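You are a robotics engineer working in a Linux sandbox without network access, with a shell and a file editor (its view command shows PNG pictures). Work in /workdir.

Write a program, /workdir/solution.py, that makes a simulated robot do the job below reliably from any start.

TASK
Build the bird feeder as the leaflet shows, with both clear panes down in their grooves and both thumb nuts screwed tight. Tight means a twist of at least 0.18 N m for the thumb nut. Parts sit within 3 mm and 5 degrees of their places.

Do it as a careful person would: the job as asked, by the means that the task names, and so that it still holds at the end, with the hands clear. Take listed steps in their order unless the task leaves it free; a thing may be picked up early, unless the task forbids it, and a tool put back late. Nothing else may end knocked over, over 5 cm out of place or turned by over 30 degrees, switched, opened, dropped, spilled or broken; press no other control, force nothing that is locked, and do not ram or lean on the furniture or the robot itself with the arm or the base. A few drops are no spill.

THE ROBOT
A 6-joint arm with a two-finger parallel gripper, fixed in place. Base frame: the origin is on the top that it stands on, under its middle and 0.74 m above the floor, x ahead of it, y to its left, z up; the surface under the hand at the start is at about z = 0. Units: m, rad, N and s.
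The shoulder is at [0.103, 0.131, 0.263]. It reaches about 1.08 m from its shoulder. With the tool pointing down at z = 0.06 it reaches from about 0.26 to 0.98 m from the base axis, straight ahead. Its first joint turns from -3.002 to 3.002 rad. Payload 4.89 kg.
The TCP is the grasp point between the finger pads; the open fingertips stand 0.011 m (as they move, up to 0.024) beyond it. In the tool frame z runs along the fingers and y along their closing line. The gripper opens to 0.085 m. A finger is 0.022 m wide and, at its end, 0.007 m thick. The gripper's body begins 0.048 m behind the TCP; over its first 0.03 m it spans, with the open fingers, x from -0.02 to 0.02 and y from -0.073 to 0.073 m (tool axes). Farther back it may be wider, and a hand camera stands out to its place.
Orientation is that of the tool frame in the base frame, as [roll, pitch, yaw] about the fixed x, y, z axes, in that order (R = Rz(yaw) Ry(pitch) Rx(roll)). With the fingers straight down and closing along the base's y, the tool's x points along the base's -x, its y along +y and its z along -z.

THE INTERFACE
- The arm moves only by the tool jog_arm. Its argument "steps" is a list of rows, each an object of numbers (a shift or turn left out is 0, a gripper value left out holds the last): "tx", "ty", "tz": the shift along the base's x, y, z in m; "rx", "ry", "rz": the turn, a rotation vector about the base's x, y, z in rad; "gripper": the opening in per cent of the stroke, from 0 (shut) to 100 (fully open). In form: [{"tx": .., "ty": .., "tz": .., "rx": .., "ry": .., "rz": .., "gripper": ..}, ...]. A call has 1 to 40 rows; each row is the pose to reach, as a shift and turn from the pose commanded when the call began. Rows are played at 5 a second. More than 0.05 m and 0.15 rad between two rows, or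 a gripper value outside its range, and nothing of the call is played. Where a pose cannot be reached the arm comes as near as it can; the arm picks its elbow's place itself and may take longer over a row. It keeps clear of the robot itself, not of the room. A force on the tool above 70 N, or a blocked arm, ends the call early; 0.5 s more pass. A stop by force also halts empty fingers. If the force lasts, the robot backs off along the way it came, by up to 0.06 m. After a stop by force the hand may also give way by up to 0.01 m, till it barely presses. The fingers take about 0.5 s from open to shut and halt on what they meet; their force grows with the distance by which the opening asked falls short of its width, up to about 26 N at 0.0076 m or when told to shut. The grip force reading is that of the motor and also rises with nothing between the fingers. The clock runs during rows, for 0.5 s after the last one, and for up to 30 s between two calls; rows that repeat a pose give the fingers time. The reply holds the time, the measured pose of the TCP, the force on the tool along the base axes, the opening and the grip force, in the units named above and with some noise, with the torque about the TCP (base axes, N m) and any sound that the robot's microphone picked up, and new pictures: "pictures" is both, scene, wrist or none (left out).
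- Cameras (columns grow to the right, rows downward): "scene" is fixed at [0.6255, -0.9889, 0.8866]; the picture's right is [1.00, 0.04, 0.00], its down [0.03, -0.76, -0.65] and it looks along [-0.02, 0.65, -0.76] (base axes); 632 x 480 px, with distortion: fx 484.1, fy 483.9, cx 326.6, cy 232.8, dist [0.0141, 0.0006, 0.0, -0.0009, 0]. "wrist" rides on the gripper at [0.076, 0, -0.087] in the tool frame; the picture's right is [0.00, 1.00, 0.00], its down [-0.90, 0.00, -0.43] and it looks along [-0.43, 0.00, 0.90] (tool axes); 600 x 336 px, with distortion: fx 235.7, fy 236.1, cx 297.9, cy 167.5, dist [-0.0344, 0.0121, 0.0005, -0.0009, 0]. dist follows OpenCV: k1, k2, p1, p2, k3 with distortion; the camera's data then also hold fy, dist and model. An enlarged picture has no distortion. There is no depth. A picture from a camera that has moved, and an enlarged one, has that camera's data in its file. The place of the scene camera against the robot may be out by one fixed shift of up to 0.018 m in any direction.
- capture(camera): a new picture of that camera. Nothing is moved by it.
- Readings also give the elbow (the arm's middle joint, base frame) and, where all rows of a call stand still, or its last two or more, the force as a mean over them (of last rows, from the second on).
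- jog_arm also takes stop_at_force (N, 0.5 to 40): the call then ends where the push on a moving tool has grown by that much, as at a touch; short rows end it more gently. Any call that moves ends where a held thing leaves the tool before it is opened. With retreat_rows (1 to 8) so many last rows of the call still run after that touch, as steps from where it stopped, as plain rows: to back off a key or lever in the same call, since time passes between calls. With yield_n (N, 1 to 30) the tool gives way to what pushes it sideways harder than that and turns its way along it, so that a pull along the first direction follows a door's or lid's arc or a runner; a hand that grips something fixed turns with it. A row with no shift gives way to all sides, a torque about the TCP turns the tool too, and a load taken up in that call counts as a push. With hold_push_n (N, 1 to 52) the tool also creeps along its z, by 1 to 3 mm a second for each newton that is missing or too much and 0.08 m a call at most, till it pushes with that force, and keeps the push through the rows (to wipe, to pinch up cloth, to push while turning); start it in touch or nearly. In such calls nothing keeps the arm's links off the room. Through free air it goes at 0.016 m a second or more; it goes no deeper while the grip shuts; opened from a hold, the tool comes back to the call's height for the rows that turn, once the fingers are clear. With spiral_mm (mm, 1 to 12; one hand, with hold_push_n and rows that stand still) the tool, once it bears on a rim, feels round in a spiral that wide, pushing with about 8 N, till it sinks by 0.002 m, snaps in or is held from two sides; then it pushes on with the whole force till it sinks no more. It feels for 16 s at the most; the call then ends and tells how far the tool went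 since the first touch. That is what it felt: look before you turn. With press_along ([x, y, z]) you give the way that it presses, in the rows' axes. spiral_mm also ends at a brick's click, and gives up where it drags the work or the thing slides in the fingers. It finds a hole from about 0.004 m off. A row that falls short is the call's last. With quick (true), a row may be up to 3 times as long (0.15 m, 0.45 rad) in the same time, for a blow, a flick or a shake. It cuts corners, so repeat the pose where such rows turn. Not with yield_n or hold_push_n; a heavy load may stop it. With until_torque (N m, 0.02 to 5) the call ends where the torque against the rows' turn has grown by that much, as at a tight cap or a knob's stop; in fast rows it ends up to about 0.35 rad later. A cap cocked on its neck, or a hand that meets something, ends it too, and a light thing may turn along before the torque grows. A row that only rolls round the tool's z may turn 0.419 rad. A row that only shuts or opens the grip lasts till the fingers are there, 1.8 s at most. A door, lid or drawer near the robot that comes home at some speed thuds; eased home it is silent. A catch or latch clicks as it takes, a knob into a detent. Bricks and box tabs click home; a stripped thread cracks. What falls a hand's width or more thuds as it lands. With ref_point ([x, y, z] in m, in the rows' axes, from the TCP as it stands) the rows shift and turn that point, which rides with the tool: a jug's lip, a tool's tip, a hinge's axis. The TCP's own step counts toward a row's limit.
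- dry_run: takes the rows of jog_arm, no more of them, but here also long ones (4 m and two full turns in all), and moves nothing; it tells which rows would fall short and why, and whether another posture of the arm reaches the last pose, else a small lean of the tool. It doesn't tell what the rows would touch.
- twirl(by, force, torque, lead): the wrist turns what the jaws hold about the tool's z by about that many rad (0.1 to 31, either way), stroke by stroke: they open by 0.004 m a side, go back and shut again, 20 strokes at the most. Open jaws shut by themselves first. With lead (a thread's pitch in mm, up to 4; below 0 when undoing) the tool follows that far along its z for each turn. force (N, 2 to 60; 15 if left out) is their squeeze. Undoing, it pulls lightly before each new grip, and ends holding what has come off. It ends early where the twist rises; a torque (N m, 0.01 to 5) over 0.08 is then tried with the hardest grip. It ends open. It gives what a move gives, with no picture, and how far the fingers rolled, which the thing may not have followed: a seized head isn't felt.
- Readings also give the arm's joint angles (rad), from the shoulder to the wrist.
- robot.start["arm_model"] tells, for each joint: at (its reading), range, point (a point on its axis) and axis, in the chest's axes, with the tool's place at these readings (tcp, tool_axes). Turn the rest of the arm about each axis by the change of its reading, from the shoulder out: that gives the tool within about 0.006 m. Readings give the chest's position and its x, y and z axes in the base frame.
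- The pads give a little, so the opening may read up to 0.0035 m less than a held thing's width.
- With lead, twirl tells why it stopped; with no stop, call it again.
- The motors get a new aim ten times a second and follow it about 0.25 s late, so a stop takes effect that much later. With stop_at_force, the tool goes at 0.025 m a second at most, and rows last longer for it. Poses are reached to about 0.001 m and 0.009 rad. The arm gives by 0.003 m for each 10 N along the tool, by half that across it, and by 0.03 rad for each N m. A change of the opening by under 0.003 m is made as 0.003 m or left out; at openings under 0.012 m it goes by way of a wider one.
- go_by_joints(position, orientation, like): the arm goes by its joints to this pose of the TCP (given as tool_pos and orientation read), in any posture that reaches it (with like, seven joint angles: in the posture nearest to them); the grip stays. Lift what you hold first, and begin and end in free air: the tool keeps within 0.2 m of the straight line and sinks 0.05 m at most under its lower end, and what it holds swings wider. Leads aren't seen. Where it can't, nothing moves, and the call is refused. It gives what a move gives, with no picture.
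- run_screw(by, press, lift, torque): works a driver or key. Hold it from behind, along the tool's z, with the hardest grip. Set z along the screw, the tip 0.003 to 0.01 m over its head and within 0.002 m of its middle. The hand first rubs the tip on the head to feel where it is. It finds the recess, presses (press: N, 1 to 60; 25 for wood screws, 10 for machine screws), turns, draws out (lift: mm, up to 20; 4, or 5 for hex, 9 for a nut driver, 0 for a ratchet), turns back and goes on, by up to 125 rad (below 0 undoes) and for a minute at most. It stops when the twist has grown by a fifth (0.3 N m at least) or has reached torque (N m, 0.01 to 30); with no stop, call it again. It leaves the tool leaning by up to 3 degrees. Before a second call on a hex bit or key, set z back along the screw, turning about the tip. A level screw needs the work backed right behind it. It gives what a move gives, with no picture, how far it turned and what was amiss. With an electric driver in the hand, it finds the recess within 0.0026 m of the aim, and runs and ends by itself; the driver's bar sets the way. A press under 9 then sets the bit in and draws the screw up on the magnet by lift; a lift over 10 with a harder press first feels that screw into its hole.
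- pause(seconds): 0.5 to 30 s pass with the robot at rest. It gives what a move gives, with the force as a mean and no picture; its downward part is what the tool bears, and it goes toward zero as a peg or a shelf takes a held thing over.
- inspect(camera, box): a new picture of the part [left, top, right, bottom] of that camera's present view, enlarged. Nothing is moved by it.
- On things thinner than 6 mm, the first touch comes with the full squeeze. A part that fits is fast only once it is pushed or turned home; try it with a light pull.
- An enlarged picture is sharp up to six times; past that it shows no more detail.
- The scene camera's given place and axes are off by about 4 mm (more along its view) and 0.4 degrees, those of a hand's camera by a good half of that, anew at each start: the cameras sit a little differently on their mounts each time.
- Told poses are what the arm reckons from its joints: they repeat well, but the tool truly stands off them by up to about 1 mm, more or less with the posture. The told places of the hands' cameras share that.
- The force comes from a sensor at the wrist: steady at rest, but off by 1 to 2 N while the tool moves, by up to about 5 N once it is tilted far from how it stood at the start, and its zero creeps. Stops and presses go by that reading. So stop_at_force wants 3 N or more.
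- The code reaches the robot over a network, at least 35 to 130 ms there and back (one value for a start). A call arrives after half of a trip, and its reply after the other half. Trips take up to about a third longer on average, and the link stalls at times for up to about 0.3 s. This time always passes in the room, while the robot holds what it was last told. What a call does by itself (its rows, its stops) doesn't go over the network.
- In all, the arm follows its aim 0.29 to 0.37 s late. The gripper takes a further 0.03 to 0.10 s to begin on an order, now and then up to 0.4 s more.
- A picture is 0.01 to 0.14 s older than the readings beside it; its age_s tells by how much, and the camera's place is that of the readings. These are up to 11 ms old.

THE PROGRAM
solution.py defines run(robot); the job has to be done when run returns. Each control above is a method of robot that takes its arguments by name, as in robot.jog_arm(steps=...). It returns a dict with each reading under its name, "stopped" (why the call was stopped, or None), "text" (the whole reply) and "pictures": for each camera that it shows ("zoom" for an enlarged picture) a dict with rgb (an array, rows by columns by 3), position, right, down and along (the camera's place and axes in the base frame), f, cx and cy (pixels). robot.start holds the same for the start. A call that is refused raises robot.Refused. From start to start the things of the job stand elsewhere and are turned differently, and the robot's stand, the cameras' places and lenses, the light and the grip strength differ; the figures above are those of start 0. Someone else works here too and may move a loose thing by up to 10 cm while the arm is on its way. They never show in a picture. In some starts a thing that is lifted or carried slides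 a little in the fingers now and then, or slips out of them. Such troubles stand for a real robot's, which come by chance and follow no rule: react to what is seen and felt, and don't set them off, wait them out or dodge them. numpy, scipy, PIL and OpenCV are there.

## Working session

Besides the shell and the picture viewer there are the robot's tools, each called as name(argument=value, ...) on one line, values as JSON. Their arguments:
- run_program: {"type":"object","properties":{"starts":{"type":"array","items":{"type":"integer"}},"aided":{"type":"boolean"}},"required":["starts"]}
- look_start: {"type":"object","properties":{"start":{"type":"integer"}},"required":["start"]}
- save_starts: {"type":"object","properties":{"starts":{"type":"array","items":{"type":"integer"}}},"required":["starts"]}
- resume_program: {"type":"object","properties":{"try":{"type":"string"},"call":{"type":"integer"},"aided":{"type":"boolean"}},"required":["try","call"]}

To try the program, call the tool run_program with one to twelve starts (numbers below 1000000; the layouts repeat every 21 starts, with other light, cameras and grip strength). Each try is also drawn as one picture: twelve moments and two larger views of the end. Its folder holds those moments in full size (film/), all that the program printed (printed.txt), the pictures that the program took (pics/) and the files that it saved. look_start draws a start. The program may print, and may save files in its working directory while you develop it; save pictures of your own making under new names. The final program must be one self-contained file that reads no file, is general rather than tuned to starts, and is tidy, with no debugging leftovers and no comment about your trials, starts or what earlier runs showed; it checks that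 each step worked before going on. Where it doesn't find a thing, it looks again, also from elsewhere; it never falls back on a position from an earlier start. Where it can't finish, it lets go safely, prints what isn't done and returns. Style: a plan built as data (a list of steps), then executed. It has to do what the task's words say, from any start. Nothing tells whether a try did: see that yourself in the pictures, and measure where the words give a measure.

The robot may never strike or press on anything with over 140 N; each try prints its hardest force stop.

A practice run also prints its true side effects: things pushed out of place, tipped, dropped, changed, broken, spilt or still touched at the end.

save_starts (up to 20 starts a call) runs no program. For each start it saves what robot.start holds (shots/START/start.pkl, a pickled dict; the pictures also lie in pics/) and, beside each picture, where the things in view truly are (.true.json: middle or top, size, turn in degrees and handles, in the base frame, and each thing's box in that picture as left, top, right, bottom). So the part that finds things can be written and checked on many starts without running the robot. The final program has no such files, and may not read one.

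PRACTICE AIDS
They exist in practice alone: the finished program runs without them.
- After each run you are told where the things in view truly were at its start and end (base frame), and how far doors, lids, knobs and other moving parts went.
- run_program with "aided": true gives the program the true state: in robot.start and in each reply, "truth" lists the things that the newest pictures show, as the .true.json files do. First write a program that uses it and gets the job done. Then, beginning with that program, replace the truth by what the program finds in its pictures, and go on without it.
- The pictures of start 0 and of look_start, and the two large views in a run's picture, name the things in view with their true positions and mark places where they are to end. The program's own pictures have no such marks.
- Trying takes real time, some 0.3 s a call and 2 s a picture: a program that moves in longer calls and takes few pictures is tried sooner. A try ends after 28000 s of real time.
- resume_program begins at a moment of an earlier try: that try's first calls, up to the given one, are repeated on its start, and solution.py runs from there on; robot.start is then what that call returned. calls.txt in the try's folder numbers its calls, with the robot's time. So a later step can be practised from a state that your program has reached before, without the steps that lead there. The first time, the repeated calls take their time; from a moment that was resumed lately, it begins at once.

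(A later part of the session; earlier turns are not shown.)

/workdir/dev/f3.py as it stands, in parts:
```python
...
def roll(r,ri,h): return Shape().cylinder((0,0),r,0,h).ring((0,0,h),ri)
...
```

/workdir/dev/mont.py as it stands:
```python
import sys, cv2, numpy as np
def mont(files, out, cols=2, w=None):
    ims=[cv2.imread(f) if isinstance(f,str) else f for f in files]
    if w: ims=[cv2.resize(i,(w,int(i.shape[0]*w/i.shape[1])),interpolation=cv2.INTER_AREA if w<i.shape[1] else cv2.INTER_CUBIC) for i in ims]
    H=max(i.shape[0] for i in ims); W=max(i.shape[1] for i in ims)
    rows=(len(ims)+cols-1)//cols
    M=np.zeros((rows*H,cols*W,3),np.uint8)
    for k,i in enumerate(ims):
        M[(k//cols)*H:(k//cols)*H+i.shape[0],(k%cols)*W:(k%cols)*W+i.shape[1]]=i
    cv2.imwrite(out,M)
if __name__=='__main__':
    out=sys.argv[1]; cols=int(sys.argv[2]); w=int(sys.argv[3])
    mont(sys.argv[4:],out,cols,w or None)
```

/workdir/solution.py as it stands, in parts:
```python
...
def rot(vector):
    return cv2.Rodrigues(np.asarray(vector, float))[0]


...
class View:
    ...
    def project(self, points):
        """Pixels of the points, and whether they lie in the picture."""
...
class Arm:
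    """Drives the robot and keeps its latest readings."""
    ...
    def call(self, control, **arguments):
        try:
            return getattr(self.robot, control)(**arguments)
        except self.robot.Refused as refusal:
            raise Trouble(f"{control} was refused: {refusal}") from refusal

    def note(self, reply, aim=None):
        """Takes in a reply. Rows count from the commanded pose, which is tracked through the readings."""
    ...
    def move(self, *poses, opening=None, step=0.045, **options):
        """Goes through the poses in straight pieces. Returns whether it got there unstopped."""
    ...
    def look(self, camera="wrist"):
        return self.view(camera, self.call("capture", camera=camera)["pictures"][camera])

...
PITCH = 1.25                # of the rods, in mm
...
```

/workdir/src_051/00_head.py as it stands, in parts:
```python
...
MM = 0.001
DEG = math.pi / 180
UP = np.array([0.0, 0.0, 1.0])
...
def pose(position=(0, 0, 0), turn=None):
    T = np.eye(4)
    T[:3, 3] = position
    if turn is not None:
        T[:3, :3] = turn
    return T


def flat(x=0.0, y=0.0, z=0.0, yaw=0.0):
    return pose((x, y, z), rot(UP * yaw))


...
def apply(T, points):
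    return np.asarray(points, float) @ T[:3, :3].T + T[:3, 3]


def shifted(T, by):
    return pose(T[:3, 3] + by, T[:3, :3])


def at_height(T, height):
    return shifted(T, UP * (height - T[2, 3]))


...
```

```bash
cd /workdir && cat src/80_build.py
```

```text
# ---------------------------------------------------------------- building

IN_HAND = leeway(1.2, 0.5, 2, 0.5, 2, 0.5)
SEATED = leeway(2, 2, 2, 2, 2, 2)


def best_fit(fits, doubt=0.3):
    """The best of the fits. The first one is the likeliest, and those turned away from it are doubted."""
    return max(fits, key=lambda found: found.match + 0.06 * (found is fits[0])
               - doubt * min(apart(found.T, fits[0].T)[1] / (25 * DEG), 1))


class Builder(Scout):
    """Takes the parts and puts them in their places."""

    def __init__(self, robot):
        super().__init__(robot)
        self.parts = {}         # step: the part that has been chosen for it
        self.done = set()       # the steps whose parts are in their places
        self.tight = set()      # the nuts that have been screwed tight

    # Taking a part

    def clear_of(self, part, T, grip, way, margin):
        """The tool at T drawn back along the way until the fingertips are above the part and what stands with it."""
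        near = self.bench.group(part.carrier)[0] if part.carrier and part.carrier.kind.holds else [part]
        rise = max(thing.skin[:, 2].max() for thing in near) + margin - apply(T, fingertips(grip.width))[:, 2].min()
        return shifted(T, way * min(rise / way[2], 0.1))

    def over(self, part, transfer):
        return self.clear_of(part, transfer.take(part), transfer.grip, transfer.pick.way, 15 * MM)

    def lift(self, part, transfer):
        """The way from the grip to where the part can go straight up."""
        take = transfer.take(part)
        if transfer.pick.way is UP:
            return [take]
        return [shifted(T, UP * 3 * MM) for T in (take, self.over(part, transfer))]

    def choose(self, part, step):
        """The easiest transfer of a part to its place or else to where it is better to take, and the way to it."""
        for berth in chain([Berth(self.floor, step.settings, step.travel)], stages(self.bench, part)):
            fresh = filter(lambda transfer: self.untried(self.over(part, transfer)), transfers(self.bench, part, berth))
            for transfer in islice(fresh, 6):
                path, lift = self.route(self.over(part, transfer), transfer.pick.opening), self.lift(part, transfer)
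                carry = path and next(routes(self.bench, lift[-1], transfer.hover, transfer.grip.width, part,
                                             inverse(transfer.grip.tool)), None)
                if carry and self.arm.reaches([*thinned(path, 14), *lift, *thinned(carry, 23),
                                               shifted(transfer.hover, -UP * (berth.travel + HOVER))]):
                    return transfer, path
        return None

    def approach(self, part, path, opening):
        """Brings the hand over a part and returns whether all is still where it was."""
        before = part.T
        try:
            self.travel(path[-1], opening, path)
        except Trouble:
            self.has_moved(self.sight(part) or part)
            raise
        gone = self.sight(part)
        if gone:
            if self.has_moved(gone) or gone is part.carrier and self.has_moved(part):
                return False
            self.travel(path[-1], opening)
        return apart(before, part.T)[0] < 5 * MM

    def pick(self, part, transfer):
        arm, grip, lift = self.arm, transfer.grip, self.lift(part, transfer)
        take, over = transfer.take(part), self.over(part, transfer)
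        self.go(over)
        arm.move(take, step=4 * MM, stop_at_force=6)
        trouble = apart(arm.T, take)[0] > 2.5 * MM and f"the fingers met something on their way to the {part.kind.name}"
        if not trouble:
            arm.grip(0.0)
            if not -min(4.5 * MM, grip.width / 2) < arm.gap - grip.width < 2.5 * MM:
                trouble = f"the fingers shut to {arm.gap / MM:.0f} mm instead of on the {part.kind.name}"
                arm.grip(transfer.pick.opening)
        if trouble:
            self.go(over, step=10 * MM)
            self.bench.lose(part)
            self.tried.append(over)
            raise Trouble(trouble)
        local = inverse(arm.T) @ part.T @ transfer.turn
        aside = apply(local, np.multiply(grip.pinch.point, MM))[1]
        part.put(arm.T @ shifted(local, (0, -aside, 0)), arm)
        self.hold = arm.gap
        if len(lift) > 1:
            self.go(*lift, step=8 * MM)

    def drag(self, part):
        """Slides a part with the fingertips to where it may be easier to take. Returns whether there was a way."""
        arm = self.arm
        for H, shift in islice(drags(self.bench, part, self.untried), 8):
            path = self.route(shifted(H, -H[:3, 2] * 0.07))
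            if path and arm.reaches([*thinned(path, 30), H, shifted(H, shift)]):
                self.tried.append(toward(part.place, shift))
                if self.approach(part, path, 0.0):
                    self.go(shifted(H, UP * 8 * MM), step=10 * MM)
                    lowest = H if hollow(part) else shifted(H, -UP * 22 * MM)
                    bears = not self.touch(lowest, step=1.5 * MM, stop_at_force=4)
                    if bears:
                        self.go(shifted(arm.aim, -UP * 3.5 * MM))
                    if bears or hollow(part):
                        self.touch(shifted(arm.aim, shift), step=4 * MM, stop_at_force=15)
                    part.put(shifted(part.T, (arm.T - H)[:3, 3] * [1, 1, 0]))
                    self.go(shifted(arm.aim, UP * 0.05), step=12 * MM)
                return True
        return False

    # Setting it down

    def measure(self, transfer, touched=False):
        """Fits the berth and the held part in the same views, and returns the tool pose that seats the part."""
        part, arm, berth, shape = self.held, self.arm, transfer.berth, self.held.kind.shape
        target = apply(berth.T @ transfer.seat, shape.skin)
        target[:, 2] = target[:, 2].min() + berth.travel
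        points = np.vstack([target, part.skin])
        views = arm.look_twice(points)
        seen = self.refit(berth.carrier, views) if berth.carrier else np.eye(4)
        views += self.overlook(points, berth.carrier, seen) if berth.carrier else []
        pinch = pose(apply(part.T, np.multiply(transfer.grip.pinch.point, MM)), arm.T[:3, :3])
        others, local, fits = self.bench.solids([part]), inverse(pinch) @ part.T, []
        bite = tip_of(arm.gap) - apply(part.local, shape.skin)[:, 2].min()
        slides = (0, -5 * MM, *np.arange(5 * MM, min(bite + 2 * MM, 32 * MM), 5 * MM))
        for pitches, enough in (((0,), 0.85 + touched), ((4, -4, 9, -9), 0.75), ((15, -15, 22, -22, 30, -30), 0.7),
                                ((38, -38, 46, -46, 54, -54, 62, -62, 70, -70), 0)):
            for pitch, slide in product(pitches, slides):
                T = shifted(pinch @ pose(turn=rot((0, pitch * DEG, 0))) @ local, -UP * slide)
                fits.append(fit(shape, T, views, IN_HAND, 3.5 * MM, others, pinch))
            best = best_fit(fits, 0.22 if touched else 0.32)
            if best.match > enough:
                break
        part.put(best.T, arm)
        goal = part.kind.nearest(seen @ transfer.seat, part.T) @ inverse(part.local)
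        if best.match < 0.3 or self.bench.hand_room(goal, arm.gap, (part,)) < -1 * MM:
            raise Trouble(f"the {part.kind.name} sits askew in the fingers")
        return goal

    def lower(self, goal, travel, push):
        """Lowers the part toward its seat until it bears, slowest where it enters. Returns how far it is short."""
        arm, entry = self.arm, goal[2, 3] + travel
        path, bottom = [arm.aim], goal[2, 3] - (1.5 * MM if travel else 5 * MM)
        for height, step in ((entry + 4 * MM, 4), (entry - 5 * MM, 1.3), (goal[2, 3] + 5 * MM, 5), (bottom, 1.1)):
            if bottom <= height < path[-1][2, 3]:
                path += straight(path[-1], at_height(goal, height), step * MM)
        if not self.touch(*path, stop_at_force=push) and arm.T[2, 3] > goal[2, 3] + 2 * MM:
            # The hand gives way after a stop, so it feels its way down once more.
            self.touch(at_height(goal, max(arm.T[2, 3] - 6 * MM, bottom)), step=0.6 * MM, stop_at_force=push)
        return arm.T[2, 3] - goal[2, 3]

    def dips_in(self, goal, travel):
        """Dips a long part into its guides and tells whether it is free; one end that catches would tip it over."""
        arm, entry = self.arm, goal[2, 3] + travel
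        force, torque = arm.force, arm.torque
        free = self.touch(*straight(arm.aim, at_height(goal, entry + 3 * MM), 3 * MM),
                          *straight(at_height(goal, entry + 3 * MM), at_height(goal, entry - 4.5 * MM), 1 * MM),
                          stop_at_force=5)
        return free and arm.force[2] - force[2] < 2.5 and abs((arm.torque - torque) @ arm.T[:3, 1]) < 0.1

    def feel(self, entering):
        """Works a part loose that bears: round in a spiral at the entry, and with a wriggle farther down."""
        arm, about = self.arm, pose(self.held.place)
        if entering:
            arm.press(12, [arm.aim] * 2, spiral_mm=3)
        else:
            arm.press(10, [about @ flat(yaw=k * DEG) @ inverse(about) @ arm.aim
                           for k in (0, 0.7, 1.4, 2, 1.4, 0.7, 0, -0.7, -1.4, -2, -1.4, -0.7, 0, 0)])
        self.mind_grip()

    def insert(self, transfer):
        """Lowers the held part into its berth, going by sight and then by feel."""
        arm, part, travel, aside = self.arm, self.held, transfer.berth.travel, np.zeros(3)
        long = travel and np.ptp(apply(transfer.seat, part.kind.shape.skin)[:, :2], axis=0).max() > 0.12
        for attempt in range(6):
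            goal = shifted(self.measure(transfer), aside)
            self.touch(shifted(goal, UP * (travel + 10 * MM)), step=5 * MM, stop_at_force=8)
            for push in (6, 10, 14):
                wary = long and attempt < 3 and push == 6
                free = not wary or self.dips_in(goal, travel)
                if free and self.lower(goal, travel, push) < (2 if travel else 8) * MM:
                    return
                before, goal = part.skin, self.measure(transfer, touched=True)
                short, rise = arm.T[2, 3] - goal[2, 3], (part.skin - before)[:, 2]
                if long and np.ptp(rise) > 4 * MM:
                    aside = 0.5 * aside + unit((part.place - before[rise.argmax()]) * [1, 1, 0]) * MM
                    break
                if short < 2 * MM:
                    return
                if short > travel + (-8 if wary else 5) * MM:
                    break
                self.feel(short > travel - 4 * MM)
                if arm.T[2, 3] - goal[2, 3] < 3.5 * MM:
                    return
                goal = at_height(arm.aim, goal[2, 3])
            self.go(at_height(arm.aim, max(goal[2, 3] + travel, arm.aim[2, 3]) + HOVER), step=10 * MM)
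        raise Trouble(f"the {part.kind.name} doesn't go into its place")

    def let_go(self, part, transfer):
        arm, holder = self.arm, transfer.berth.carrier
        part.put(part.T, holder if holder and holder.kind.holds else None)
        arm.grip(transfer.put.opening)
        self.go(self.clear_of(part, arm.aim, transfer.grip, UP, 20 * MM), step=12 * MM)

    def free_hand(self):
        """Sets down what the hand holds, at a free place if it can get to one."""
        part, arm = self.held, self.arm
        grip = Grip(inverse(part.local), Pinch(apply(inverse(part.local), UP * 0.01) / MM, self.hold / MM, 2))
        for berth in stages(self.bench, part):
            seats = np.concatenate([seat @ turns_of(part.kind, seat) for seat in berth.seats])
            put = stance(self.bench, part.kind, grip, berth.T @ seats, (part,))
            transfer = put and Transfer(grip, np.eye(4), put, berth, seats[put.index], put)
            path = put and self.route(transfer.hover)
            if path:
                self.travel(transfer.hover, path=path)
                self.lower(shifted(transfer.hover, -UP * (berth.travel + HOVER)), berth.travel, 6)
                break
        else:
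            self.touch(at_height(arm.aim, 0.0), step=5 * MM, stop_at_force=6)
        self.bench.lose(part)
        arm.grip(arm.gap + 12 * MM)
        self.go(shifted(arm.aim, UP * 0.05), stop_at_force=10)

    # Nuts

    def twirl(self, part):
        """Runs the nut between the fingers down until it is tight."""
        arm = self.arm
        part.put(part.T)
        for twist in TWISTS:
            arm.note(arm.call("twirl", by=25.0, force=30, torque=twist, lead=PITCH))
            if arm.stopped:
                if "torque" in arm.stopped:
                    self.tight.add(part)
                break

    def tighten(self, part):
        """Takes a nut that stands on its rod from straight above, and screws it down."""
        arm, grip = self.arm, min(grips(NUT), key=lambda grip: grip.cost + grip.tool[2, 2])
        frames = pose(part.place - NUT.shape.middle) @ NUT.likes
        best = stance(self.bench, NUT, grip, frames, (part,))
        if not best:
            raise Trouble("the hand can't stand over the thumb nut")
        take = frames[best.index] @ grip.tool
        self.travel(shifted(take, UP * 30 * MM), best.opening)
        arm.move(take, step=4 * MM, stop_at_force=6)
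        self.twirl(part)
        self.go(shifted(arm.aim, UP * 35 * MM), step=12 * MM)

    # Checking

    def judge(self, part, step, views, seen):
        """Fits a part at and above its place on the floor that shows at `seen`. Returns that and its rival's match."""
        shape, others = part.kind.shape, self.bench.solids([part])
        seat = part.kind.nearest(seen @ step.seat, part.T)
        fits = [fit(shape, T, views, SEATED, 3.5 * MM, others, pose(apply(T, shape.middle)))
                for T in (shifted(seat, UP * rise * MM) for rise in (0, 6, 12))]
        best = best_fit(fits)
        best.colour = likeness(shape, best.T, views, others)[1, 0]
        part.put(self.floor.T @ inverse(seen) @ best.T, part.carrier)
        return best, max([found.match for found in fits if apart(found.T, best.T)[0] > 3 * MM], default=0)

    def shows_from_all_sides(self, part, step):
        views = self.look_at(part.place, part.kind.shape.radius + 0.04, 20 * DEG, (60, 180, -60))
        found = self.judge(part, step, views, self.refit(self.floor, views))[0]
        return sure(found) and part.place[2] > apply(self.floor.T @ step.seat, part.kind.shape.middle)[2] - 3 * MM

    def check(self, part, step):
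        """Fits a part that has been let go of at its place, and looks from other sides where that leaves a doubt."""
        views = self.arm.look_twice(part.skin)
        seen = self.refit(self.floor, views)
        best, rival = self.judge(part, step, views + self.overlook(part.skin, self.floor, seen), seen)
        evident = best.match > max(0.7, rival + 0.1) and step.holds(part, self.floor, step.thread * MM)
        if not evident and not self.shows_from_all_sides(part, step):
            self.bench.lose(part)
        else:
            self.review(views)

    def review(self, views):
        """Takes back the steps whose parts no longer show in their places."""
        parts = {step: self.parts[step] for step in PLAN if step in self.done}
        fits = [fit(part.kind.shape, part.T, views, SEATED / 2, 3 * MM, self.bench.solids([part]), pose(part.place))
                for part in parts.values()]
        for (step, part), found in zip(parts.items(), fits):
            if found.count > 60 and found.match < 0.5:
                if not (self.shows_from_all_sides(part, step) and step.holds(part, self.floor)):
                    self.done.remove(step)
                    self.bench.lose(part)

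    def audit(self):
        """Looks the feeder over from two sides."""
        views = self.look_at(self.floor.place, 0.16, sides=(70, -110))
        self.refit(self.floor, views)
        self.review(views)

    # The steps

    def bring(self, part, step, transfer, path):
        """Takes a part and puts it in its place, or down where it is better to take."""
        if self.approach(part, path, transfer.pick.opening):
            arrived = transfer.berth.carrier is self.floor
            part.past = () if arrived else (*part.past, part.T)
            self.pick(part, transfer)
            self.travel(transfer.hover)
            self.insert(transfer)
            if arrived and step.thread and tilt_of(self.arm.T) > 177 * DEG:
                self.twirl(part)
            self.let_go(part, transfer)
            if arrived:
                self.check(part, step)

    def advance(self, step, part):
        """Does the next thing that a part needs on its way to its place."""
        if self.held:
            self.free_hand()
        elif part not in self.bench.things:
            self.find_part(part)
            self.audit()
        elif step.thread and step.holds(part, self.floor, step.thread * MM):
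            self.tighten(part)
            self.check(part, step)
        elif choice := self.choose(part, step):
            self.bring(part, step, *choice)
        elif part.carrier or not self.drag(part):
            self.bench.lose(part)
            self.tried.clear()
            self.rise()
            raise Trouble(f"no grip reaches the {part.kind.name}")

    def fetch(self, kind):
        """The nearest part of a kind that no step has yet."""
        if all(part in self.parts.values() for part in self.bench.all(kind)):
            self.take_stock(self.look_at(self.floor.place, 0.3) + self.look_farther())
        free = [part for part in self.bench.all(kind) + self.bench.lost if part.kind is kind
                and part not in self.parts.values()]
        return min(free, key=lambda part: math.dist(part.place, self.floor.place), default=Thing(kind, self.floor.T))

    def do(self, step):
        """Takes a step one move farther, and marks it as done when its part is in place."""
        part = self.parts[step] = self.parts.get(step) or self.fetch(step.kind)
        if not self.seated(step, part):
            self.advance(step, part)
        if self.seated(step, part):
            part.put(part.kind.nearest(self.floor.T @ step.seat, part.T), self.floor)
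            self.done.add(step)
            self.caution = {}
            if len(self.done) == len(PLAN):
                self.audit()

    def seated(self, step, part):
        return (part in self.bench.things and not part.carrier and step.holds(part, self.floor)
                and (part in self.tight or not step.thread))

    def build(self):
        """Works on the first step that isn't done until none is left, or one has used up its tries."""
        self.survey()
        tries = dict.fromkeys(PLAN, 30)
        while step := next((step for step in PLAN if step not in self.done), None):
            if tries[step] <= 0:
                raise Trouble(f"the {step.kind.name} can't be put in its place")
            tries[step] -= 1
            try:
                self.do(step)
            except Trouble as trouble:
                print(f"Trouble with the {step.kind.name}: {trouble}")
                tries[step] -= 1

    def withdraw(self):
        """Leaves the hand empty and well above everything."""
        if self.held:
            self.free_hand()
        self.rise()


def run(robot):
    builder = Builder(robot)
    for job in (builder.build, builder.withdraw):
        try:
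            job()
        except Exception as trouble:    # whatever it is, the hand still lets go safely
            print("Stopped:", trouble)
    left = [step.kind.name for step in PLAN if step not in builder.done]
    print("Not done: " + ", ".join(left) if left else "The bird feeder is built.")
```

```bash
cd /workdir && cat src/45_arm.py && ls runs/051_start125 runs/052* && sed -n '505,565p' runs/051_start125/calls.txt | cut -c1-260
```

```text
# ---------------------------------------------------------------- moving and looking

class Arm:
    """Drives the robot and keeps its latest readings."""

    def __init__(self, robot):
        self.robot = robot
        pictures = self.note(robot.start)["pictures"]
        self.mounts = {"wrist": Mount(inverse(self.T) @ told_place(pictures["wrist"])),
                       "scene": Mount(told_place(pictures["scene"]))}
        self.overview = self.view("scene", pictures["scene"])

    def call(self, control, **arguments):
        try:
            return getattr(self.robot, control)(**arguments)
        except self.robot.Refused as refusal:
            raise Trouble(f"{control} was refused: {refusal}") from refusal

    def note(self, reply, aim=None):
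        """Takes in a reply. Rows count from the commanded pose, which is tracked through the readings."""
        self.T = pose(reply["tool_pos"], Rotation.from_euler("xyz", reply["orientation"]).as_matrix())
        self.gap, self.stopped = reply["finger_gap"], reply["stopped"]
        self.force, self.torque = np.array(reply["contact_force"]), np.array(reply["wrist_torque"])
        distance, angle = (0, 0) if aim is None else apart(aim, self.T)
        short, load = distance > 6 * MM or angle > 3 * DEG, np.linalg.norm(self.force)
        if aim is None or self.stopped or short and (load < 7 or "out of reach" in reply["text"]):
            self.aim, self.moves = self.T, 1
        elif apart(aim, self.aim)[0] > 3 * MM and load < 4:
            self.moves += 1
            self.aim = between(aim, self.T, max(1 / self.moves, 0.12))
        else:
            self.aim = aim
        self.stopped = self.stopped or short and "it fell short of its aim"
        return reply

    def rows(self, poses, opening=None):
        names = ("tx", "ty", "tz", "rx", "ry", "rz")
        grip = {} if opening is None else {"gripper": float(np.clip(100 * opening / STROKE, 0, 100))}
        rows, last = [], np.zeros(3)
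        for T in poses:
            turn = rotvec(T[:3, :3] @ self.aim[:3, :3].T)
            last = min((turn, turn - 2 * math.pi * unit(turn)), key=lambda way: math.dist(way, last))
            rows.append({**dict(zip(names, map(float, (*T[:3, 3] - self.aim[:3, 3], *last)))), **grip})
        return rows

    def reaches(self, poses):
        """Whether the robot itself finds the poses in reach."""
        return not self.call("dry_run", steps=self.rows(thinned(poses, 40))).get("would fall short")

    def move(self, *poses, opening=None, step=0.045, **options):
        """Goes through the poses in straight pieces. Returns whether it got there unstopped."""
        path = [T for A, B in zip((self.aim,) + poses, poses) for T in straight(A, B, step)]
        path.append(path[-1])
        while path:
            count = next((i for i, T in enumerate(path) if i == 38 or apart(self.aim, T)[1] > 2.8), len(path))
            part, path = path[:count], path[count:]
            self.note(self.call("jog_arm", steps=self.rows(part, opening), **options), part[-1])
            if self.stopped:
                return False
            path = path and straight(self.aim, path[0]) + path[1:]
        return True

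    def grip(self, opening):
        self.note(self.call("jog_arm", steps=self.rows([self.aim] * 2, opening)), self.aim)

    def press(self, push, poses, **options):
        """Keeps up a downward push while going through the poses."""
        self.note(self.call("jog_arm", steps=self.rows(poses), hold_push_n=push, press_along=[0.0, 0.0, -1.0],
                            **options))

    def view(self, camera, picture):
        screens = hand_shape(round(self.gap / MM)).solids_at(self.T)
        if camera == "wrist":
            return View(picture, self.mounts[camera], self.T, screens[:5])
        return View(picture, self.mounts[camera], np.eye(4), np.concatenate([screens, Posture(self.T).solids()]))

    def look(self, camera="wrist"):
        return self.view(camera, self.call("capture", camera=camera)["pictures"][camera])

    def look_closer(self, points, wide=None):
        """An enlarged view of these points: in the present wide wrist view, or else by the scene camera."""
        camera, wide = ("wrist", wide) if wide else ("scene", self.overview)
        pixels = np.clip(wide.project(points)[0], 0, wide.size)
        half = wide.size / 2 * np.clip((np.ptp(pixels, axis=0) / wide.size).max() * 1.15, 1 / 6, 0.9)
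        middle = np.clip((pixels.min(0) + pixels.max(0)) / 2, half, wide.size - half)
        box = [int(v) for v in (*(middle - half), *(middle + half))]
        return self.view(camera, self.call("inspect", camera=camera, box=box)["pictures"]["zoom"])

    def look_twice(self, points):
        """A wide wrist view and an enlarged one of the points."""
        wide = self.look()
        return [wide, self.look_closer(points, wide)]
runs/051_start125:
calls.txt
film
film.png
pics
printed.txt
solution.py

runs/052_start125:
calls.txt
film
film.png
pics
printed.txt
solution.py
505 831.5 s inspect
506 832.2 s dry_run
507 834.1 s jog_arm
508 836.5 s jog_arm
509 901.6 s twirl
510 963.7 s twirl
511 1041.9 s twirl
512 1091.6 s twirl
513 1093.0 s jog_arm
514 1093.1 s capture
515 1093.1 s inspect
516 1093.2 s inspect
517 1094.0 s dry_run
518 1094.5 s dry_run
519 1098.1 s jog_arm
520 1105.2 s jog_arm
521 1105.2 s capture
522 1105.3 s inspect
523 1105.7 s capture
524 1106.9 s jog_arm
525 1109.3 s jog_arm
526 1111.2 s jog_arm
527 1111.6 s dry_run
528 1119.8 s jog_arm
529 1124.7 s jog_arm
530 1124.8 s capture
531 1124.8 s inspect
532 1125.0 s inspect
533 1126.8 s jog_arm
534 1130.5 s jog_arm
535 1131.7 s jog_arm
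536 1133.2 s jog_arm
537 1133.2 s capture
538 1133.3 s inspect
539 1133.4 s inspect
540 1134.1 s dry_run
541 1136.4 s jog_arm
542 1138.8 s jog_arm
543 1203.6 s twirl
544 1265.1 s twirl
545 1331.7 s twirl
546 1406.6 s twirl
547 1408.1 s jog_arm
548 1408.1 s capture
549 1408.2 s inspect
550 1408.3 s inspect
551 1408.9 s dry_run
552 1412.2 s jog_arm
553 1412.2 s capture
554 1412.3 s inspect
555 1412.4 s dry_run
556 1418.1 s jog_arm
557 1419.7 s jog_arm
558 1419.8 s capture
559 1419.8 s inspect
560 1421.6 s jog_arm
```

```bash
cd /workdir && cat runs/052_start125/printed.txt | cut -c1-400; cat dev/mk.py; ls exp
```

```text
feeder floor [([0.556, -0.28, 0.085], -56.0)]
nut []
pane [([0.525, -0.3, 0.068], -56.0)]
wedge [([0.555, -0.281, 0.031], 124.0)]
['fingers rolled: 0.297', 'strokes: 2', 'stopped: the twist at the wrist rose to the torque asked for']
['fingers rolled: 0.017', 'strokes: 2', 'stopped: the twist at the wrist rose to the torque asked for']
nut []
pane [([0.525, -0.3, 0.068], -56.0)]
wedge [([0.555, -0.28, 0.031], 124.0)]
"""mk.py [upto=N] [resume=RUN:s5|c123] [drops=step:share,...] [exp=file] [final=1] -> builds solution.py"""
import sys, glob, pickle, base64, re
o=dict(a.split('=') for a in sys.argv[1:]); res=''
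src=''.join(open(f).read() for f in sorted(glob.glob('/workdir/src/*.py')))
if 'final' in o: open('/workdir/solution.py','w').write(src); sys.exit()
if 'resume' in o:
    d,i=o['resume'].split(':'); st=pickle.load(open('/workdir/runs/'+d+'/log.pkl','rb'))['states'][i]
    res=base64.b64encode(pickle.dumps(st)).decode(); print('resume at call',st['call'])
names='survey look_round take_stock settle_scene_camera do advance choose sight find_part find_holder make_out pick measure insert let_go free_hand twirl tighten check audit review drag stand_up shows_from_all_sides'.split()
tr=[n for n in names if re.search(r'def %s\(self'%n,src)]
open('/workdir/solution.py','w').write(src+f"\nUPTO={o.get('upto',99)}\nRESUME={res!r}\nTRACED={tr}\nDROPS={{{o.get('drops','')}}}\n"+open('/workdir/exp/dev_tail.py').read()+(open(o['exp']).read() if 'exp' in o else ''))
arm0.py
dev_tail.py
e1.py
e2.py
e3.py
e4.py
e5.py
x_caution.py
x_drag.py
x_drag2.py
x_endcheck.py
x_flat.py
x_mu.py
x_skew.py
x_tight.py
x_tip.py
```

```bash
cd /workdir && cat > exp/x_end2.py <<'EOF'


def run(robot):
    first = robot.pause(seconds=0.5)
    caps = {c: robot.capture(camera=c) for c in ("wrist", "scene")}
    class R:
        start = dict(first, pictures={c: caps[c]["pictures"][c] for c in caps}); Refused = robot.Refused
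        def __getattr__(self, n): return getattr(robot, n)
    arm = Arm(R())
    def things(word):
        seen = [t for c in ("wrist", "scene") for t in robot.capture(camera=c)["truth"] if word in str(t.get("name", t))]
        return list({tuple(np.round(t["centre"], 2)): t for t in seen}.values())
    floor = things("feeder floor")[0]; F = flat(*floor["centre"][:2], 0, floor["yaw"] * DEG)
    def peek(x, tag):
        wide = arm.look()
        p = wide.project(apply(F, (x, 0, 0.165))[None])[0][0]
        box = [int(p[0] - 50), int(p[1] - 28), int(p[0] + 50), int(p[1] + 28)]
        r = robot.inspect(camera="wrist", box=box)
        cv2.imwrite(f"nut_{tag}.png", r["pictures"]["zoom"]["rgb"][..., ::-1])
        print(tag, len(r.get("truth", [])), [t for t in r.get("truth", []) if "nut" in str(t.get("name", t))])
    turn = arm.aim[:3, :3]
    for x in (0.07, -0.07):
        top = pose(apply(F, (x, 0, 0.22)), turn)
        arm.move(shifted(top, UP * 0.03), opening=0.045)
        arm.move(top)
        peek(x, f"{x}_0")
        for k, tq in enumerate((0.185, 0.185, 0.2, 0.22)):
            arm.move(at_height(top, 0.1568 + 0.011 + 0.0192), step=4 * MM, stop_at_force=6)
            r = arm.note(arm.call("twirl", by=3.0, force=30, torque=tq, lead=PITCH))
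            print(tq, r["text"].replace("\n", " | ")[:900] if k == 0 else [l for l in r["text"].split("\n") if l.startswith(("fingers rolled", "strokes", "stopped"))])
            arm.move(top, step=12 * MM, opening=0.045)
            peek(x, f"{x}_{k+1}")
        arm.move(shifted(top, UP * 0.03))
    arm.move(pose(apply(F, (0, 0, 0.3)), turn), opening=0.085)
EOF
python3 dev/mk.py final=1 && cat exp/x_end2.py >> solution.py && head -30 src/00_head.py | grep import
```

```text
import copy
import math
from dataclasses import dataclass
from functools import cache, cached_property
from itertools import chain, islice, product
import cv2
import numpy as np
from scipy import ndimage
from scipy.spatial.transform import Rotation
```

resume_program(try="051_start125", call=560, aided=true)

```text
start 125: the program ran to its end; ended at 1636 s after 56 calls; force stops 0; side effects: none; picture: runs/053_start125/film.png
truly, at the start (base frame, m): feeder floor middle [0.557, -0.281, 0.085], turned -56.0 degrees; gable middle [0.349, -0.112, 0.061], turned -139.0 degrees; hopper pane middle [0.282, -0.169, 0.044], turned -49.0 degrees; perch middle [0.382, -0.449, 0.02], turned -45.0 degrees; suet peg middle [0.494, -0.549, 0.045], turned -22.0 degrees; suet roll middle [0.76, -0.771, 0.023], turned 145.0 degrees; water dish middle [0.442, -0.022, 0.017], turned 41.0 degrees; sealing washer middle [0.658, -0.733, 0.005], turned -88.0 degrees; gable middle [0.393, -0.074, 0.061], turned -139.0 degrees; hopper pane middle [0.312, -0.143, 0.044], turned -49.0 degrees; perch middle [0.413, -0.418, 0.02], turned -45.0 degrees; suet peg middle [0.512, -0.504, 0.045], turned -22.0 degrees; suet roll middle [0.657, -0.636, 0.023], turned -36.0 degrees; water dish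 middle [0.225, -0.047, 0.017], turned -19.0 degrees; sealing washer middle [0.605, -0.597, 0.005], turned 64.0 degrees; seed wedge middle [0.309, -0.284, 0.013], turned -45.0 degrees
truly, at the end (base frame, m): feeder floor middle [0.555, -0.28, 0.085], turned -56.0 degrees; gable middle [0.516, -0.222, 0.073], turned -56.0 degrees; hopper pane middle [0.525, -0.3, 0.068], turned -56.0 degrees; perch middle [0.484, -0.327, 0.036], turned -56.0 degrees; suet peg middle [0.446, -0.198, 0.046], turned 3.0 degrees; suet roll middle [0.447, -0.199, 0.041], turned -140.0 degrees; water dish middle [0.589, -0.411, 0.023], turned -28.0 degrees; sealing washer middle [0.516, -0.222, 0.152], turned -74.0 degrees; gable middle [0.594, -0.338, 0.073], turned 124.0 degrees; perch middle [0.626, -0.233, 0.036], turned -56.0 degrees; suet peg middle [0.664, -0.361, 0.046], turned -3.0 degrees; suet roll middle [0.663, -0.362, 0.041], turned -28.0 degrees; water dish middle [0.521, -0.148, 0.023], turned -76.0 degrees; sealing washer middle [0.594, -0.338, 0.152], turned 83.0 degrees; seed wedge middle [0.554, -0.28, 0.031], turned 124.0 degrees; feeder roof middle [0.555, -0.28, 0.119], turned -56.0 degrees
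0.07_0 16 []
0.185 time: 1441.2 | tool_pos: [0.5948, -0.3385, 0.1875] | orientation: [3.138, 0.002, 0.353] | contact_force: [-0.2, -0.8, 0.3] | mean force: [-0.08, -0.63, 0.18] | wrist_torque: [0.13, -0.05, 0.02] | finger_gap: 0.04 | gripper_force: 0.0 | joint angles: [-0.777, 0.463, 0.0, 1.684, 2.15, 1.573, 2.012] | elbow: [0.1998, -0.128, 0.643] | chest position: [-0.0, 0.0001, 0.2631] | chest axes: [[1.0, 0.0, 0.0], [0.0, 1.0, 0.0], [0.0, 0.0, 1.0]] | fingers rolled: 0.279 | strokes: 2 | stopped: the twist at the wrist rose to the torque asked for
0.07_1 16 []
0.185 ['fingers rolled: 0.297', 'strokes: 2', 'stopped: the twist at the wrist rose to the torque asked for']
0.07_2 16 []
0.2 ['fingers rolled: 1.082', 'strokes: 4', 'stopped: the twist at the wrist rose to the torque asked for']
0.07_3 16 []
0.22 ['fingers rolled: 3.002', 'strokes: 4']
0.07_4 16 []
-0.07_0 16 []
0.185 time: 1553.9 | tool_pos: [0.5172, -0.2216, 0.1875] | orientation: [3.14, 0.002, 0.574] | contact_force: [-0.1, -0.6, 1.1] | mean force: [-0.13, -0.74, 1.04] | wrist_torque: [0.11, -0.04, 0.02] | finger_gap: 0.04 | gripper_force: 0.1 | joint angles: [-0.716, 0.208, 0.0, 2.053, 2.26, 1.574, 1.852] | elbow: [0.131, -0.052, 0.6789] | chest position: [-0.0, 0.0001, 0.2631] | chest axes: [[1.0, 0.0, 0.0], [0.0, 1.0, 0.0], [0.0, 0.0, 1.0]] | fingers rolled: 0.017 | strokes: 2 | stopped: the twist at the wrist rose to the torque asked for
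-0.07_1 16 []
0.185 ['fingers rolled: 0.017', 'strokes: 2', 'stopped: the twist at the wrist rose to the torque asked for']
-0.07_2 16 []
0.2 ['fingers rolled: 0.017', 'strokes: 2', 'stopped: the twist at the wrist rose to the torque asked for']
-0.07_3 16 []
0.22 ['fingers rolled: 3.002', 'strokes: 5']
-0.07_4 16 []
```

```bash
cd /workdir && ls runs/053_start125 && python3 dev/mont.py dev/o.png 5 380 runs/053_start125/nut_0.07_{0,1,2,3,4}.png runs/053_start125/nut_-0.07_{0,1,2,3,4}.png
```

```text
calls.txt
film
film.png
nut_-0.07_0.png
nut_-0.07_1.png
nut_-0.07_2.png
nut_-0.07_3.png
nut_-0.07_4.png
nut_0.07_0.png
nut_0.07_1.png
nut_0.07_2.png
nut_0.07_3.png
nut_0.07_4.png
pics
printed.txt
solution.py
```

View /workdir/dev/o.png

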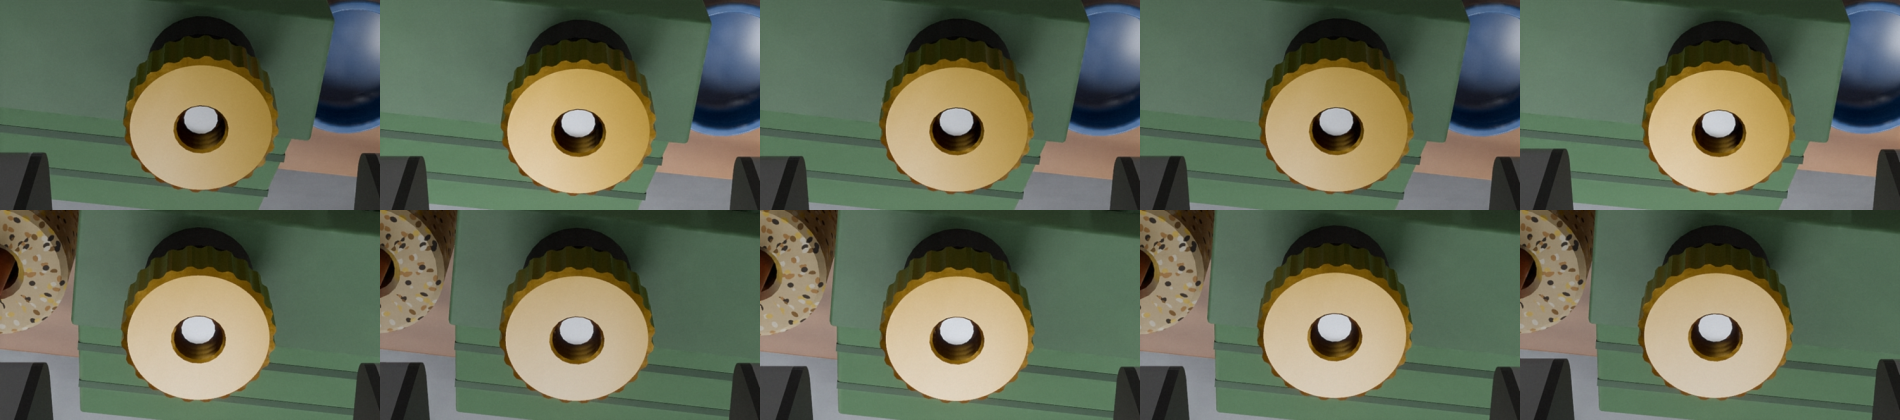

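```bash
cd /workdir && cat > dev/knurl.py <<'EOF'
import sys, cv2, numpy as np
from scipy import ndimage
out=[]
for f in sys.argv[1:]:
    im=cv2.imread(f).astype(float)
    b,g,r=im[...,0],im[...,1],im[...,2]
    top=(r>170)&(g>130)&(r>b+25)
    lab,n=ndimage.label(ndimage.binary_opening(top,iterations=3))
    k=lab[int(im.shape[0]*.8),im.shape[1]//2+10]
    m=ndimage.binary_fill_holes(lab==k).astype(np.uint8)
    c=max(cv2.findContours(m,cv2.RETR_EXTERNAL,cv2.CHAIN_APPROX_NONE)[0],key=len)
    (cx,cy),(a,bb),ang=cv2.fitEllipse(c)
    R=cv2.getRotationMatrix2D((0,0),-ang,1)[:,:2]
    A=R@np.diag([a/2,bb/2])@R.T
    th=np.linspace(0,2*np.pi,1440,endpoint=False); rs=np.linspace(.9,1.4,80)
    P=A@np.stack([np.outer(rs,np.sin(th)).ravel(),-np.outer(rs,np.cos(th)).ravel()])
    strip=np.stack([ndimage.map_coordinates(im[...,i],[P[1]+cy,P[0]+cx],order=1) for i in range(3)],-1).reshape(80,1440,3)
    strip=np.roll(strip,720,1)
    out.append(strip[::-1])
    s=strip[20:30,720-240:720+240,2].mean(0); t=th[:480]-240*2*np.pi/1440
    s=(s-np.polyval(np.polyfit(t,s,3),t))*np.hanning(480)
    print(f.split('/')[-1],round(cx,1),round(cy,1),round(a),round(bb),[(N,round(abs(z:=(s*np.exp(-1j*N*t)).sum())),round(np.degrees(np.angle(z))/N,2)) for N in (18,20,22)])
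cv2.imwrite('/workdir/dev/o.png',np.vstack(out).clip(0,255).astype(np.uint8))
EOF
python3 dev/knurl.py runs/053_start125/nut_0.07_{0,1,2,3,4}.png runs/053_start125/nut_-0.07_{0,1,2,3,4}.png
```

```text
nut_0.07_0.png 296.0 211.6 159 211 [(18, 606, np.float64(6.7)), (20, 278, np.float64(-8.32)), (22, 249, np.float64(-2.33))]
nut_0.07_1.png 312.8 206.9 196 224 [(18, 297, np.float64(-5.28)), (20, 280, np.float64(-4.64)), (22, 233, np.float64(-4.01))]
nut_0.07_2.png 306.7 205.5 195 216 [(18, 68, np.float64(7.27)), (20, 232, np.float64(7.11)), (22, 215, np.float64(7.64))]
nut_0.07_3.png 301.6 207.7 188 213 [(18, 90, np.float64(-3.82)), (20, 299, np.float64(2.43)), (22, 427, np.float64(4.2))]
nut_0.07_4.png 313.4 207.6 193 221 [(18, 146, np.float64(0.28)), (20, 27, np.float64(-6.96)), (22, 121, np.float64(-5.49))]
nut_-0.07_0.png 312.9 201.4 195 224 [(18, 231, np.float64(-2.29)), (20, 100, np.float64(-4.1)), (22, 155, np.float64(-6.28))]
nut_-0.07_1.png 310.4 202.7 196 224 [(18, 504, np.float64(6.79)), (20, 322, np.float64(6.57)), (22, 100, np.float64(7.52))]
nut_-0.07_2.png 310.5 203.0 196 224 [(18, 484, np.float64(5.39)), (20, 426, np.float64(4.87)), (22, 206, np.float64(4.17))]
nut_-0.07_3.png 307.1 197.8 197 224 [(18, 337, np.float64(-5.6)), (20, 285, np.float64(-4.76)), (22, 218, np.float64(-5.14))]
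nut_-0.07_4.png 308.2 198.2 196 224 [(18, 352, np.float64(7.5)), (20, 210, np.float64(7.62)), (22, 135, np.float64(-6.86))]
```

View /workdir/dev/o.png

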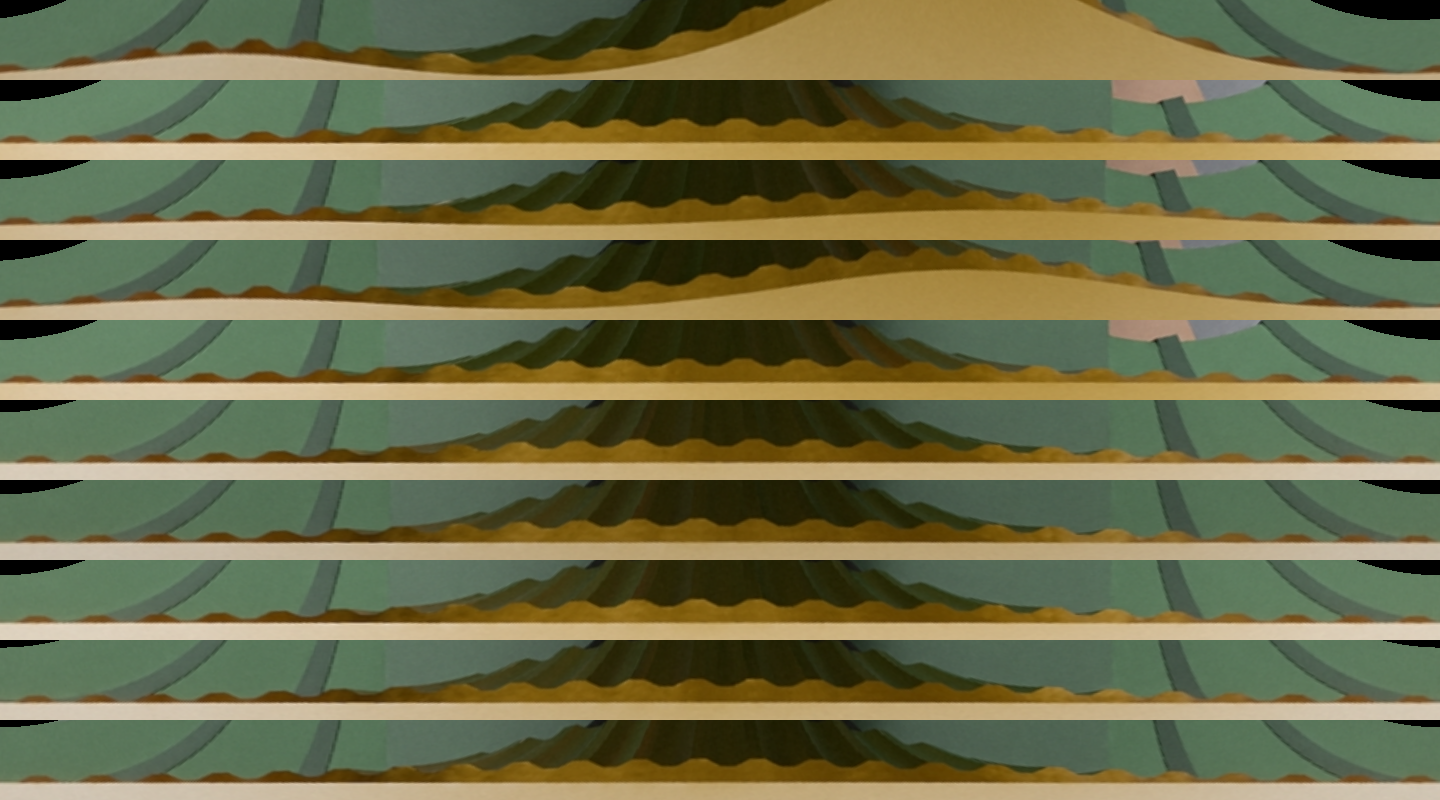

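```bash
cd /workdir && cat exp/x_tight.py; grep -h "nut" runs/027*/printed.txt | cut -c1-300 | tail -30; ls runs/053_start125/pics | tail -8; ls runs/053_start125/pics/*.true.json 2>/dev/null | head -3
```

```text
def experiment(b):
    def nuts(tag):
        b.stand([hand(b.floor.place + UP * 0.28, yaw_of(b.floor.T) + 90 * DEG)])
        out = []
        for cam in ('wrist', 'scene'):
            r = b.arm.call('capture', camera=cam)
            out += [(cam, t['centre'], t['yaw']) if 'nut' in str(t) else None for t in r['truth']]
        print(tag, [o for o in out if o])
    nuts('before')
    for torque in (0.185, 0.2, 0.22):
        for step in PLAN[-2:]:
            part = b.parts[step]
            arm, grip = b.arm, min(grips(NUT), key=lambda grip: grip.cost + grip.tool[2, 2])
            frames = pose(part.place - NUT.shape.middle) @ NUT.likes
            best = stance(b.bench, NUT, grip, frames, (part,))
            take = frames[best.index] @ grip.tool
            b.travel(shifted(take, UP * 30 * MM), best.opening)
            arm.move(take, step=4 * MM, stop_at_force=6)
            r = arm.note(arm.call("twirl", by=3.0, force=30, torque=torque, lead=PITCH))
            print(torque, [x for x in r['text'].split('\n') if x.split(':')[0] not in SKIP and not x.startswith('joints allow')])
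            b.go(shifted(arm.aim, UP * 35 * MM), step=12 * MM)
        nuts('after %.2f' % torque)
665_wrist.json
665_wrist.png
666_zoom.json
666_zoom.png
670_wrist.json
670_wrist.png
671_zoom.json
671_zoom.png
```

```bash
cd /workdir && cat > exp/x_end3.py <<'EOF'


def run(robot):
    first = robot.pause(seconds=0.5)
    caps = {c: robot.capture(camera=c) for c in ("wrist", "scene")}
    class R:
        start = dict(first, pictures={c: caps[c]["pictures"][c] for c in caps}); Refused = robot.Refused
        def __getattr__(self, n): return getattr(robot, n)
    arm = Arm(R())
    print(caps["wrist"]["truth"][0])
    floor = [t for t in caps["wrist"]["truth"] if "feeder floor" in str(t)][0]; F = flat(*floor["centre"][:2], 0, floor["yaw"] * DEG)
    def names(tag):
        r = robot.capture(camera="wrist")
        print(tag, len(r["truth"]), [t["name"].split()[-1] for t in r["truth"]], [(t["centre"], t["yaw"]) for t in r["truth"] if "nut" in t["name"]])
    turn = arm.aim[:3, :3]
    for x in (0.07, -0.07):
        top = pose(apply(F, (x, 0, 0.22)), turn)
        arm.move(shifted(top, UP * 0.03), opening=0.045)
        arm.move(top)
        names("top")
        arm.move(at_height(top, 0.1568 + 0.011 + 0.0192), step=4 * MM, stop_at_force=6)
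        names("low")
        arm.move(top, step=12 * MM, opening=0.045)
        arm.move(shifted(top, UP * 0.03))
    top = pose(apply(F, (0, 0, 0.25)), turn)
    for k in (-0.12, -0.06, 0.06, 0.12, 0.2):
        arm.move(shifted(top, turn[:, 0] * k), opening=0.085)
        names(f"x {k}")
    for a in (-40, -25, 25, 40):
        arm.move(pose(apply(F, (0, 0, 0.25)), turn @ rot((0, a * DEG, 0))))
        names(f"tilt {a}")
    arm.move(pose(apply(F, (0, 0, 0.3)), turn), opening=0.085)
EOF
python3 dev/mk.py final=1 && cat exp/x_end3.py >> solution.py
```

```text
(no output)
```

resume_program(try="051_start125", call=560, aided=true)

```text
start 125: the program ran to its end; ended at 1455 s after 36 calls; force stops 0; side effects: none; picture: runs/054_start125/film.png
truly, at the start (base frame, m): feeder floor middle [0.557, -0.281, 0.085], turned -56.0 degrees; gable middle [0.349, -0.112, 0.061], turned -139.0 degrees; hopper pane middle [0.282, -0.169, 0.044], turned -49.0 degrees; perch middle [0.382, -0.449, 0.02], turned -45.0 degrees; suet peg middle [0.494, -0.549, 0.045], turned -22.0 degrees; suet roll middle [0.76, -0.771, 0.023], turned 145.0 degrees; water dish middle [0.442, -0.022, 0.017], turned 41.0 degrees; sealing washer middle [0.658, -0.733, 0.005], turned -88.0 degrees; gable middle [0.393, -0.074, 0.061], turned -139.0 degrees; hopper pane middle [0.312, -0.143, 0.044], turned -49.0 degrees; perch middle [0.413, -0.418, 0.02], turned -45.0 degrees; suet peg middle [0.512, -0.504, 0.045], turned -22.0 degrees; suet roll middle [0.657, -0.636, 0.023], turned -36.0 degrees; water dish middle [0.225, -0.047, 0.017], turned -19.0 degrees; sealing washer middle [0.605, -0.597, 0.005], turned 64.0 degrees; seed wedge middle [0.309, -0.284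, 0.013], turned -45.0 degrees
truly, at the end (base frame, m): feeder floor middle [0.556, -0.28, 0.085], turned -56.0 degrees; gable middle [0.517, -0.222, 0.073], turned -56.0 degrees; hopper pane middle [0.525, -0.3, 0.068], turned -56.0 degrees; perch middle [0.485, -0.327, 0.036], turned -56.0 degrees; suet peg middle [0.447, -0.199, 0.046], turned 3.0 degrees; suet roll middle [0.447, -0.2, 0.041], turned -140.0 degrees; water dish middle [0.589, -0.412, 0.023], turned -28.0 degrees; sealing washer middle [0.517, -0.222, 0.152], turned -74.0 degrees; gable middle [0.595, -0.339, 0.073], turned 124.0 degrees; perch middle [0.626, -0.233, 0.036], turned -56.0 degrees; suet peg middle [0.664, -0.362, 0.046], turned -3.0 degrees; suet roll middle [0.664, -0.362, 0.041], turned -28.0 degrees; water dish middle [0.522, -0.149, 0.023], turned -76.0 degrees; sealing washer middle [0.595, -0.338, 0.152], turned 84.0 degrees; seed wedge middle [0.555, -0.281, 0.031], turned 124.0 degrees; feeder roof middle [0.556, -0.28, 0.119], turned -56.0 degrees
{'name': 'feeder floor', 'centre': [0.556, -0.28, 0.085], 'size': [0.32, 0.2, 0.169], 'yaw': -56.0, 'tilt': 0, 'foot_top_z': [0.0, 0.169]}
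top 16 ['floor', 'gable', 'pane', 'perch', 'peg', 'roll', 'dish', 'washer', 'gable', 'perch', 'peg', 'roll', 'dish', 'washer', 'wedge', 'roof'] []
low 16 ['floor', 'gable', 'pane', 'perch', 'peg', 'roll', 'dish', 'washer', 'gable', 'perch', 'peg', 'roll', 'dish', 'washer', 'wedge', 'roof'] []
top 16 ['floor', 'gable', 'pane', 'perch', 'peg', 'roll', 'dish', 'washer', 'gable', 'perch', 'peg', 'roll', 'dish', 'washer', 'wedge', 'roof'] []
low 16 ['floor', 'gable', 'pane', 'perch', 'peg', 'roll', 'dish', 'washer', 'gable', 'perch', 'peg', 'roll', 'dish', 'washer', 'wedge', 'roof'] []
x -0.12 16 ['floor', 'gable', 'pane', 'perch', 'peg', 'roll', 'dish', 'washer', 'gable', 'perch', 'peg', 'roll', 'washer', 'wedge', 'roof', 'nut'] [([0.595, -0.338, 0.165], -100.0)]
x -0.06 16 ['floor', 'gable', 'pane', 'perch', 'peg', 'roll', 'dish', 'washer', 'gable', 'perch', 'peg', 'roll', 'dish', 'washer', 'wedge', 'roof'] []
x 0.06 16 ['floor', 'gable', 'pane', 'perch', 'peg', 'roll', 'dish', 'washer', 'gable', 'perch', 'peg', 'roll', 'dish', 'washer', 'wedge', 'roof'] []
x 0.12 16 ['floor', 'gable', 'pane', 'perch', 'peg', 'roll', 'dish', 'washer', 'gable', 'perch', 'peg', 'roll', 'dish', 'washer', 'wedge', 'roof'] []
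x 0.2 16 ['floor', 'gable', 'pane', 'perch', 'peg', 'roll', 'dish', 'washer', 'gable', 'pane', 'perch', 'peg', 'roll', 'dish', 'washer', 'wedge'] []
tilt -40 16 ['floor', 'gable', 'pane', 'perch', 'peg', 'roll', 'dish', 'washer', 'gable', 'perch', 'peg', 'roll', 'washer', 'wedge', 'roof', 'nut'] [([0.595, -0.338, 0.165], -100.0)]
tilt -25 16 ['floor', 'gable', 'pane', 'perch', 'peg', 'roll', 'dish', 'washer', 'gable', 'perch', 'peg', 'roll', 'dish', 'washer', 'wedge', 'roof'] []
tilt 25 16 ['floor', 'gable', 'pane', 'perch', 'peg', 'roll', 'dish', 'washer', 'gable', 'perch', 'peg', 'roll', 'dish', 'washer', 'wedge', 'roof'] []
tilt 40 16 ['floor', 'gable', 'pane', 'perch', 'peg', 'roll', 'dish', 'washer', 'gable', 'perch', 'peg', 'roll', 'dish', 'washer', 'wedge', 'roof'] []
```

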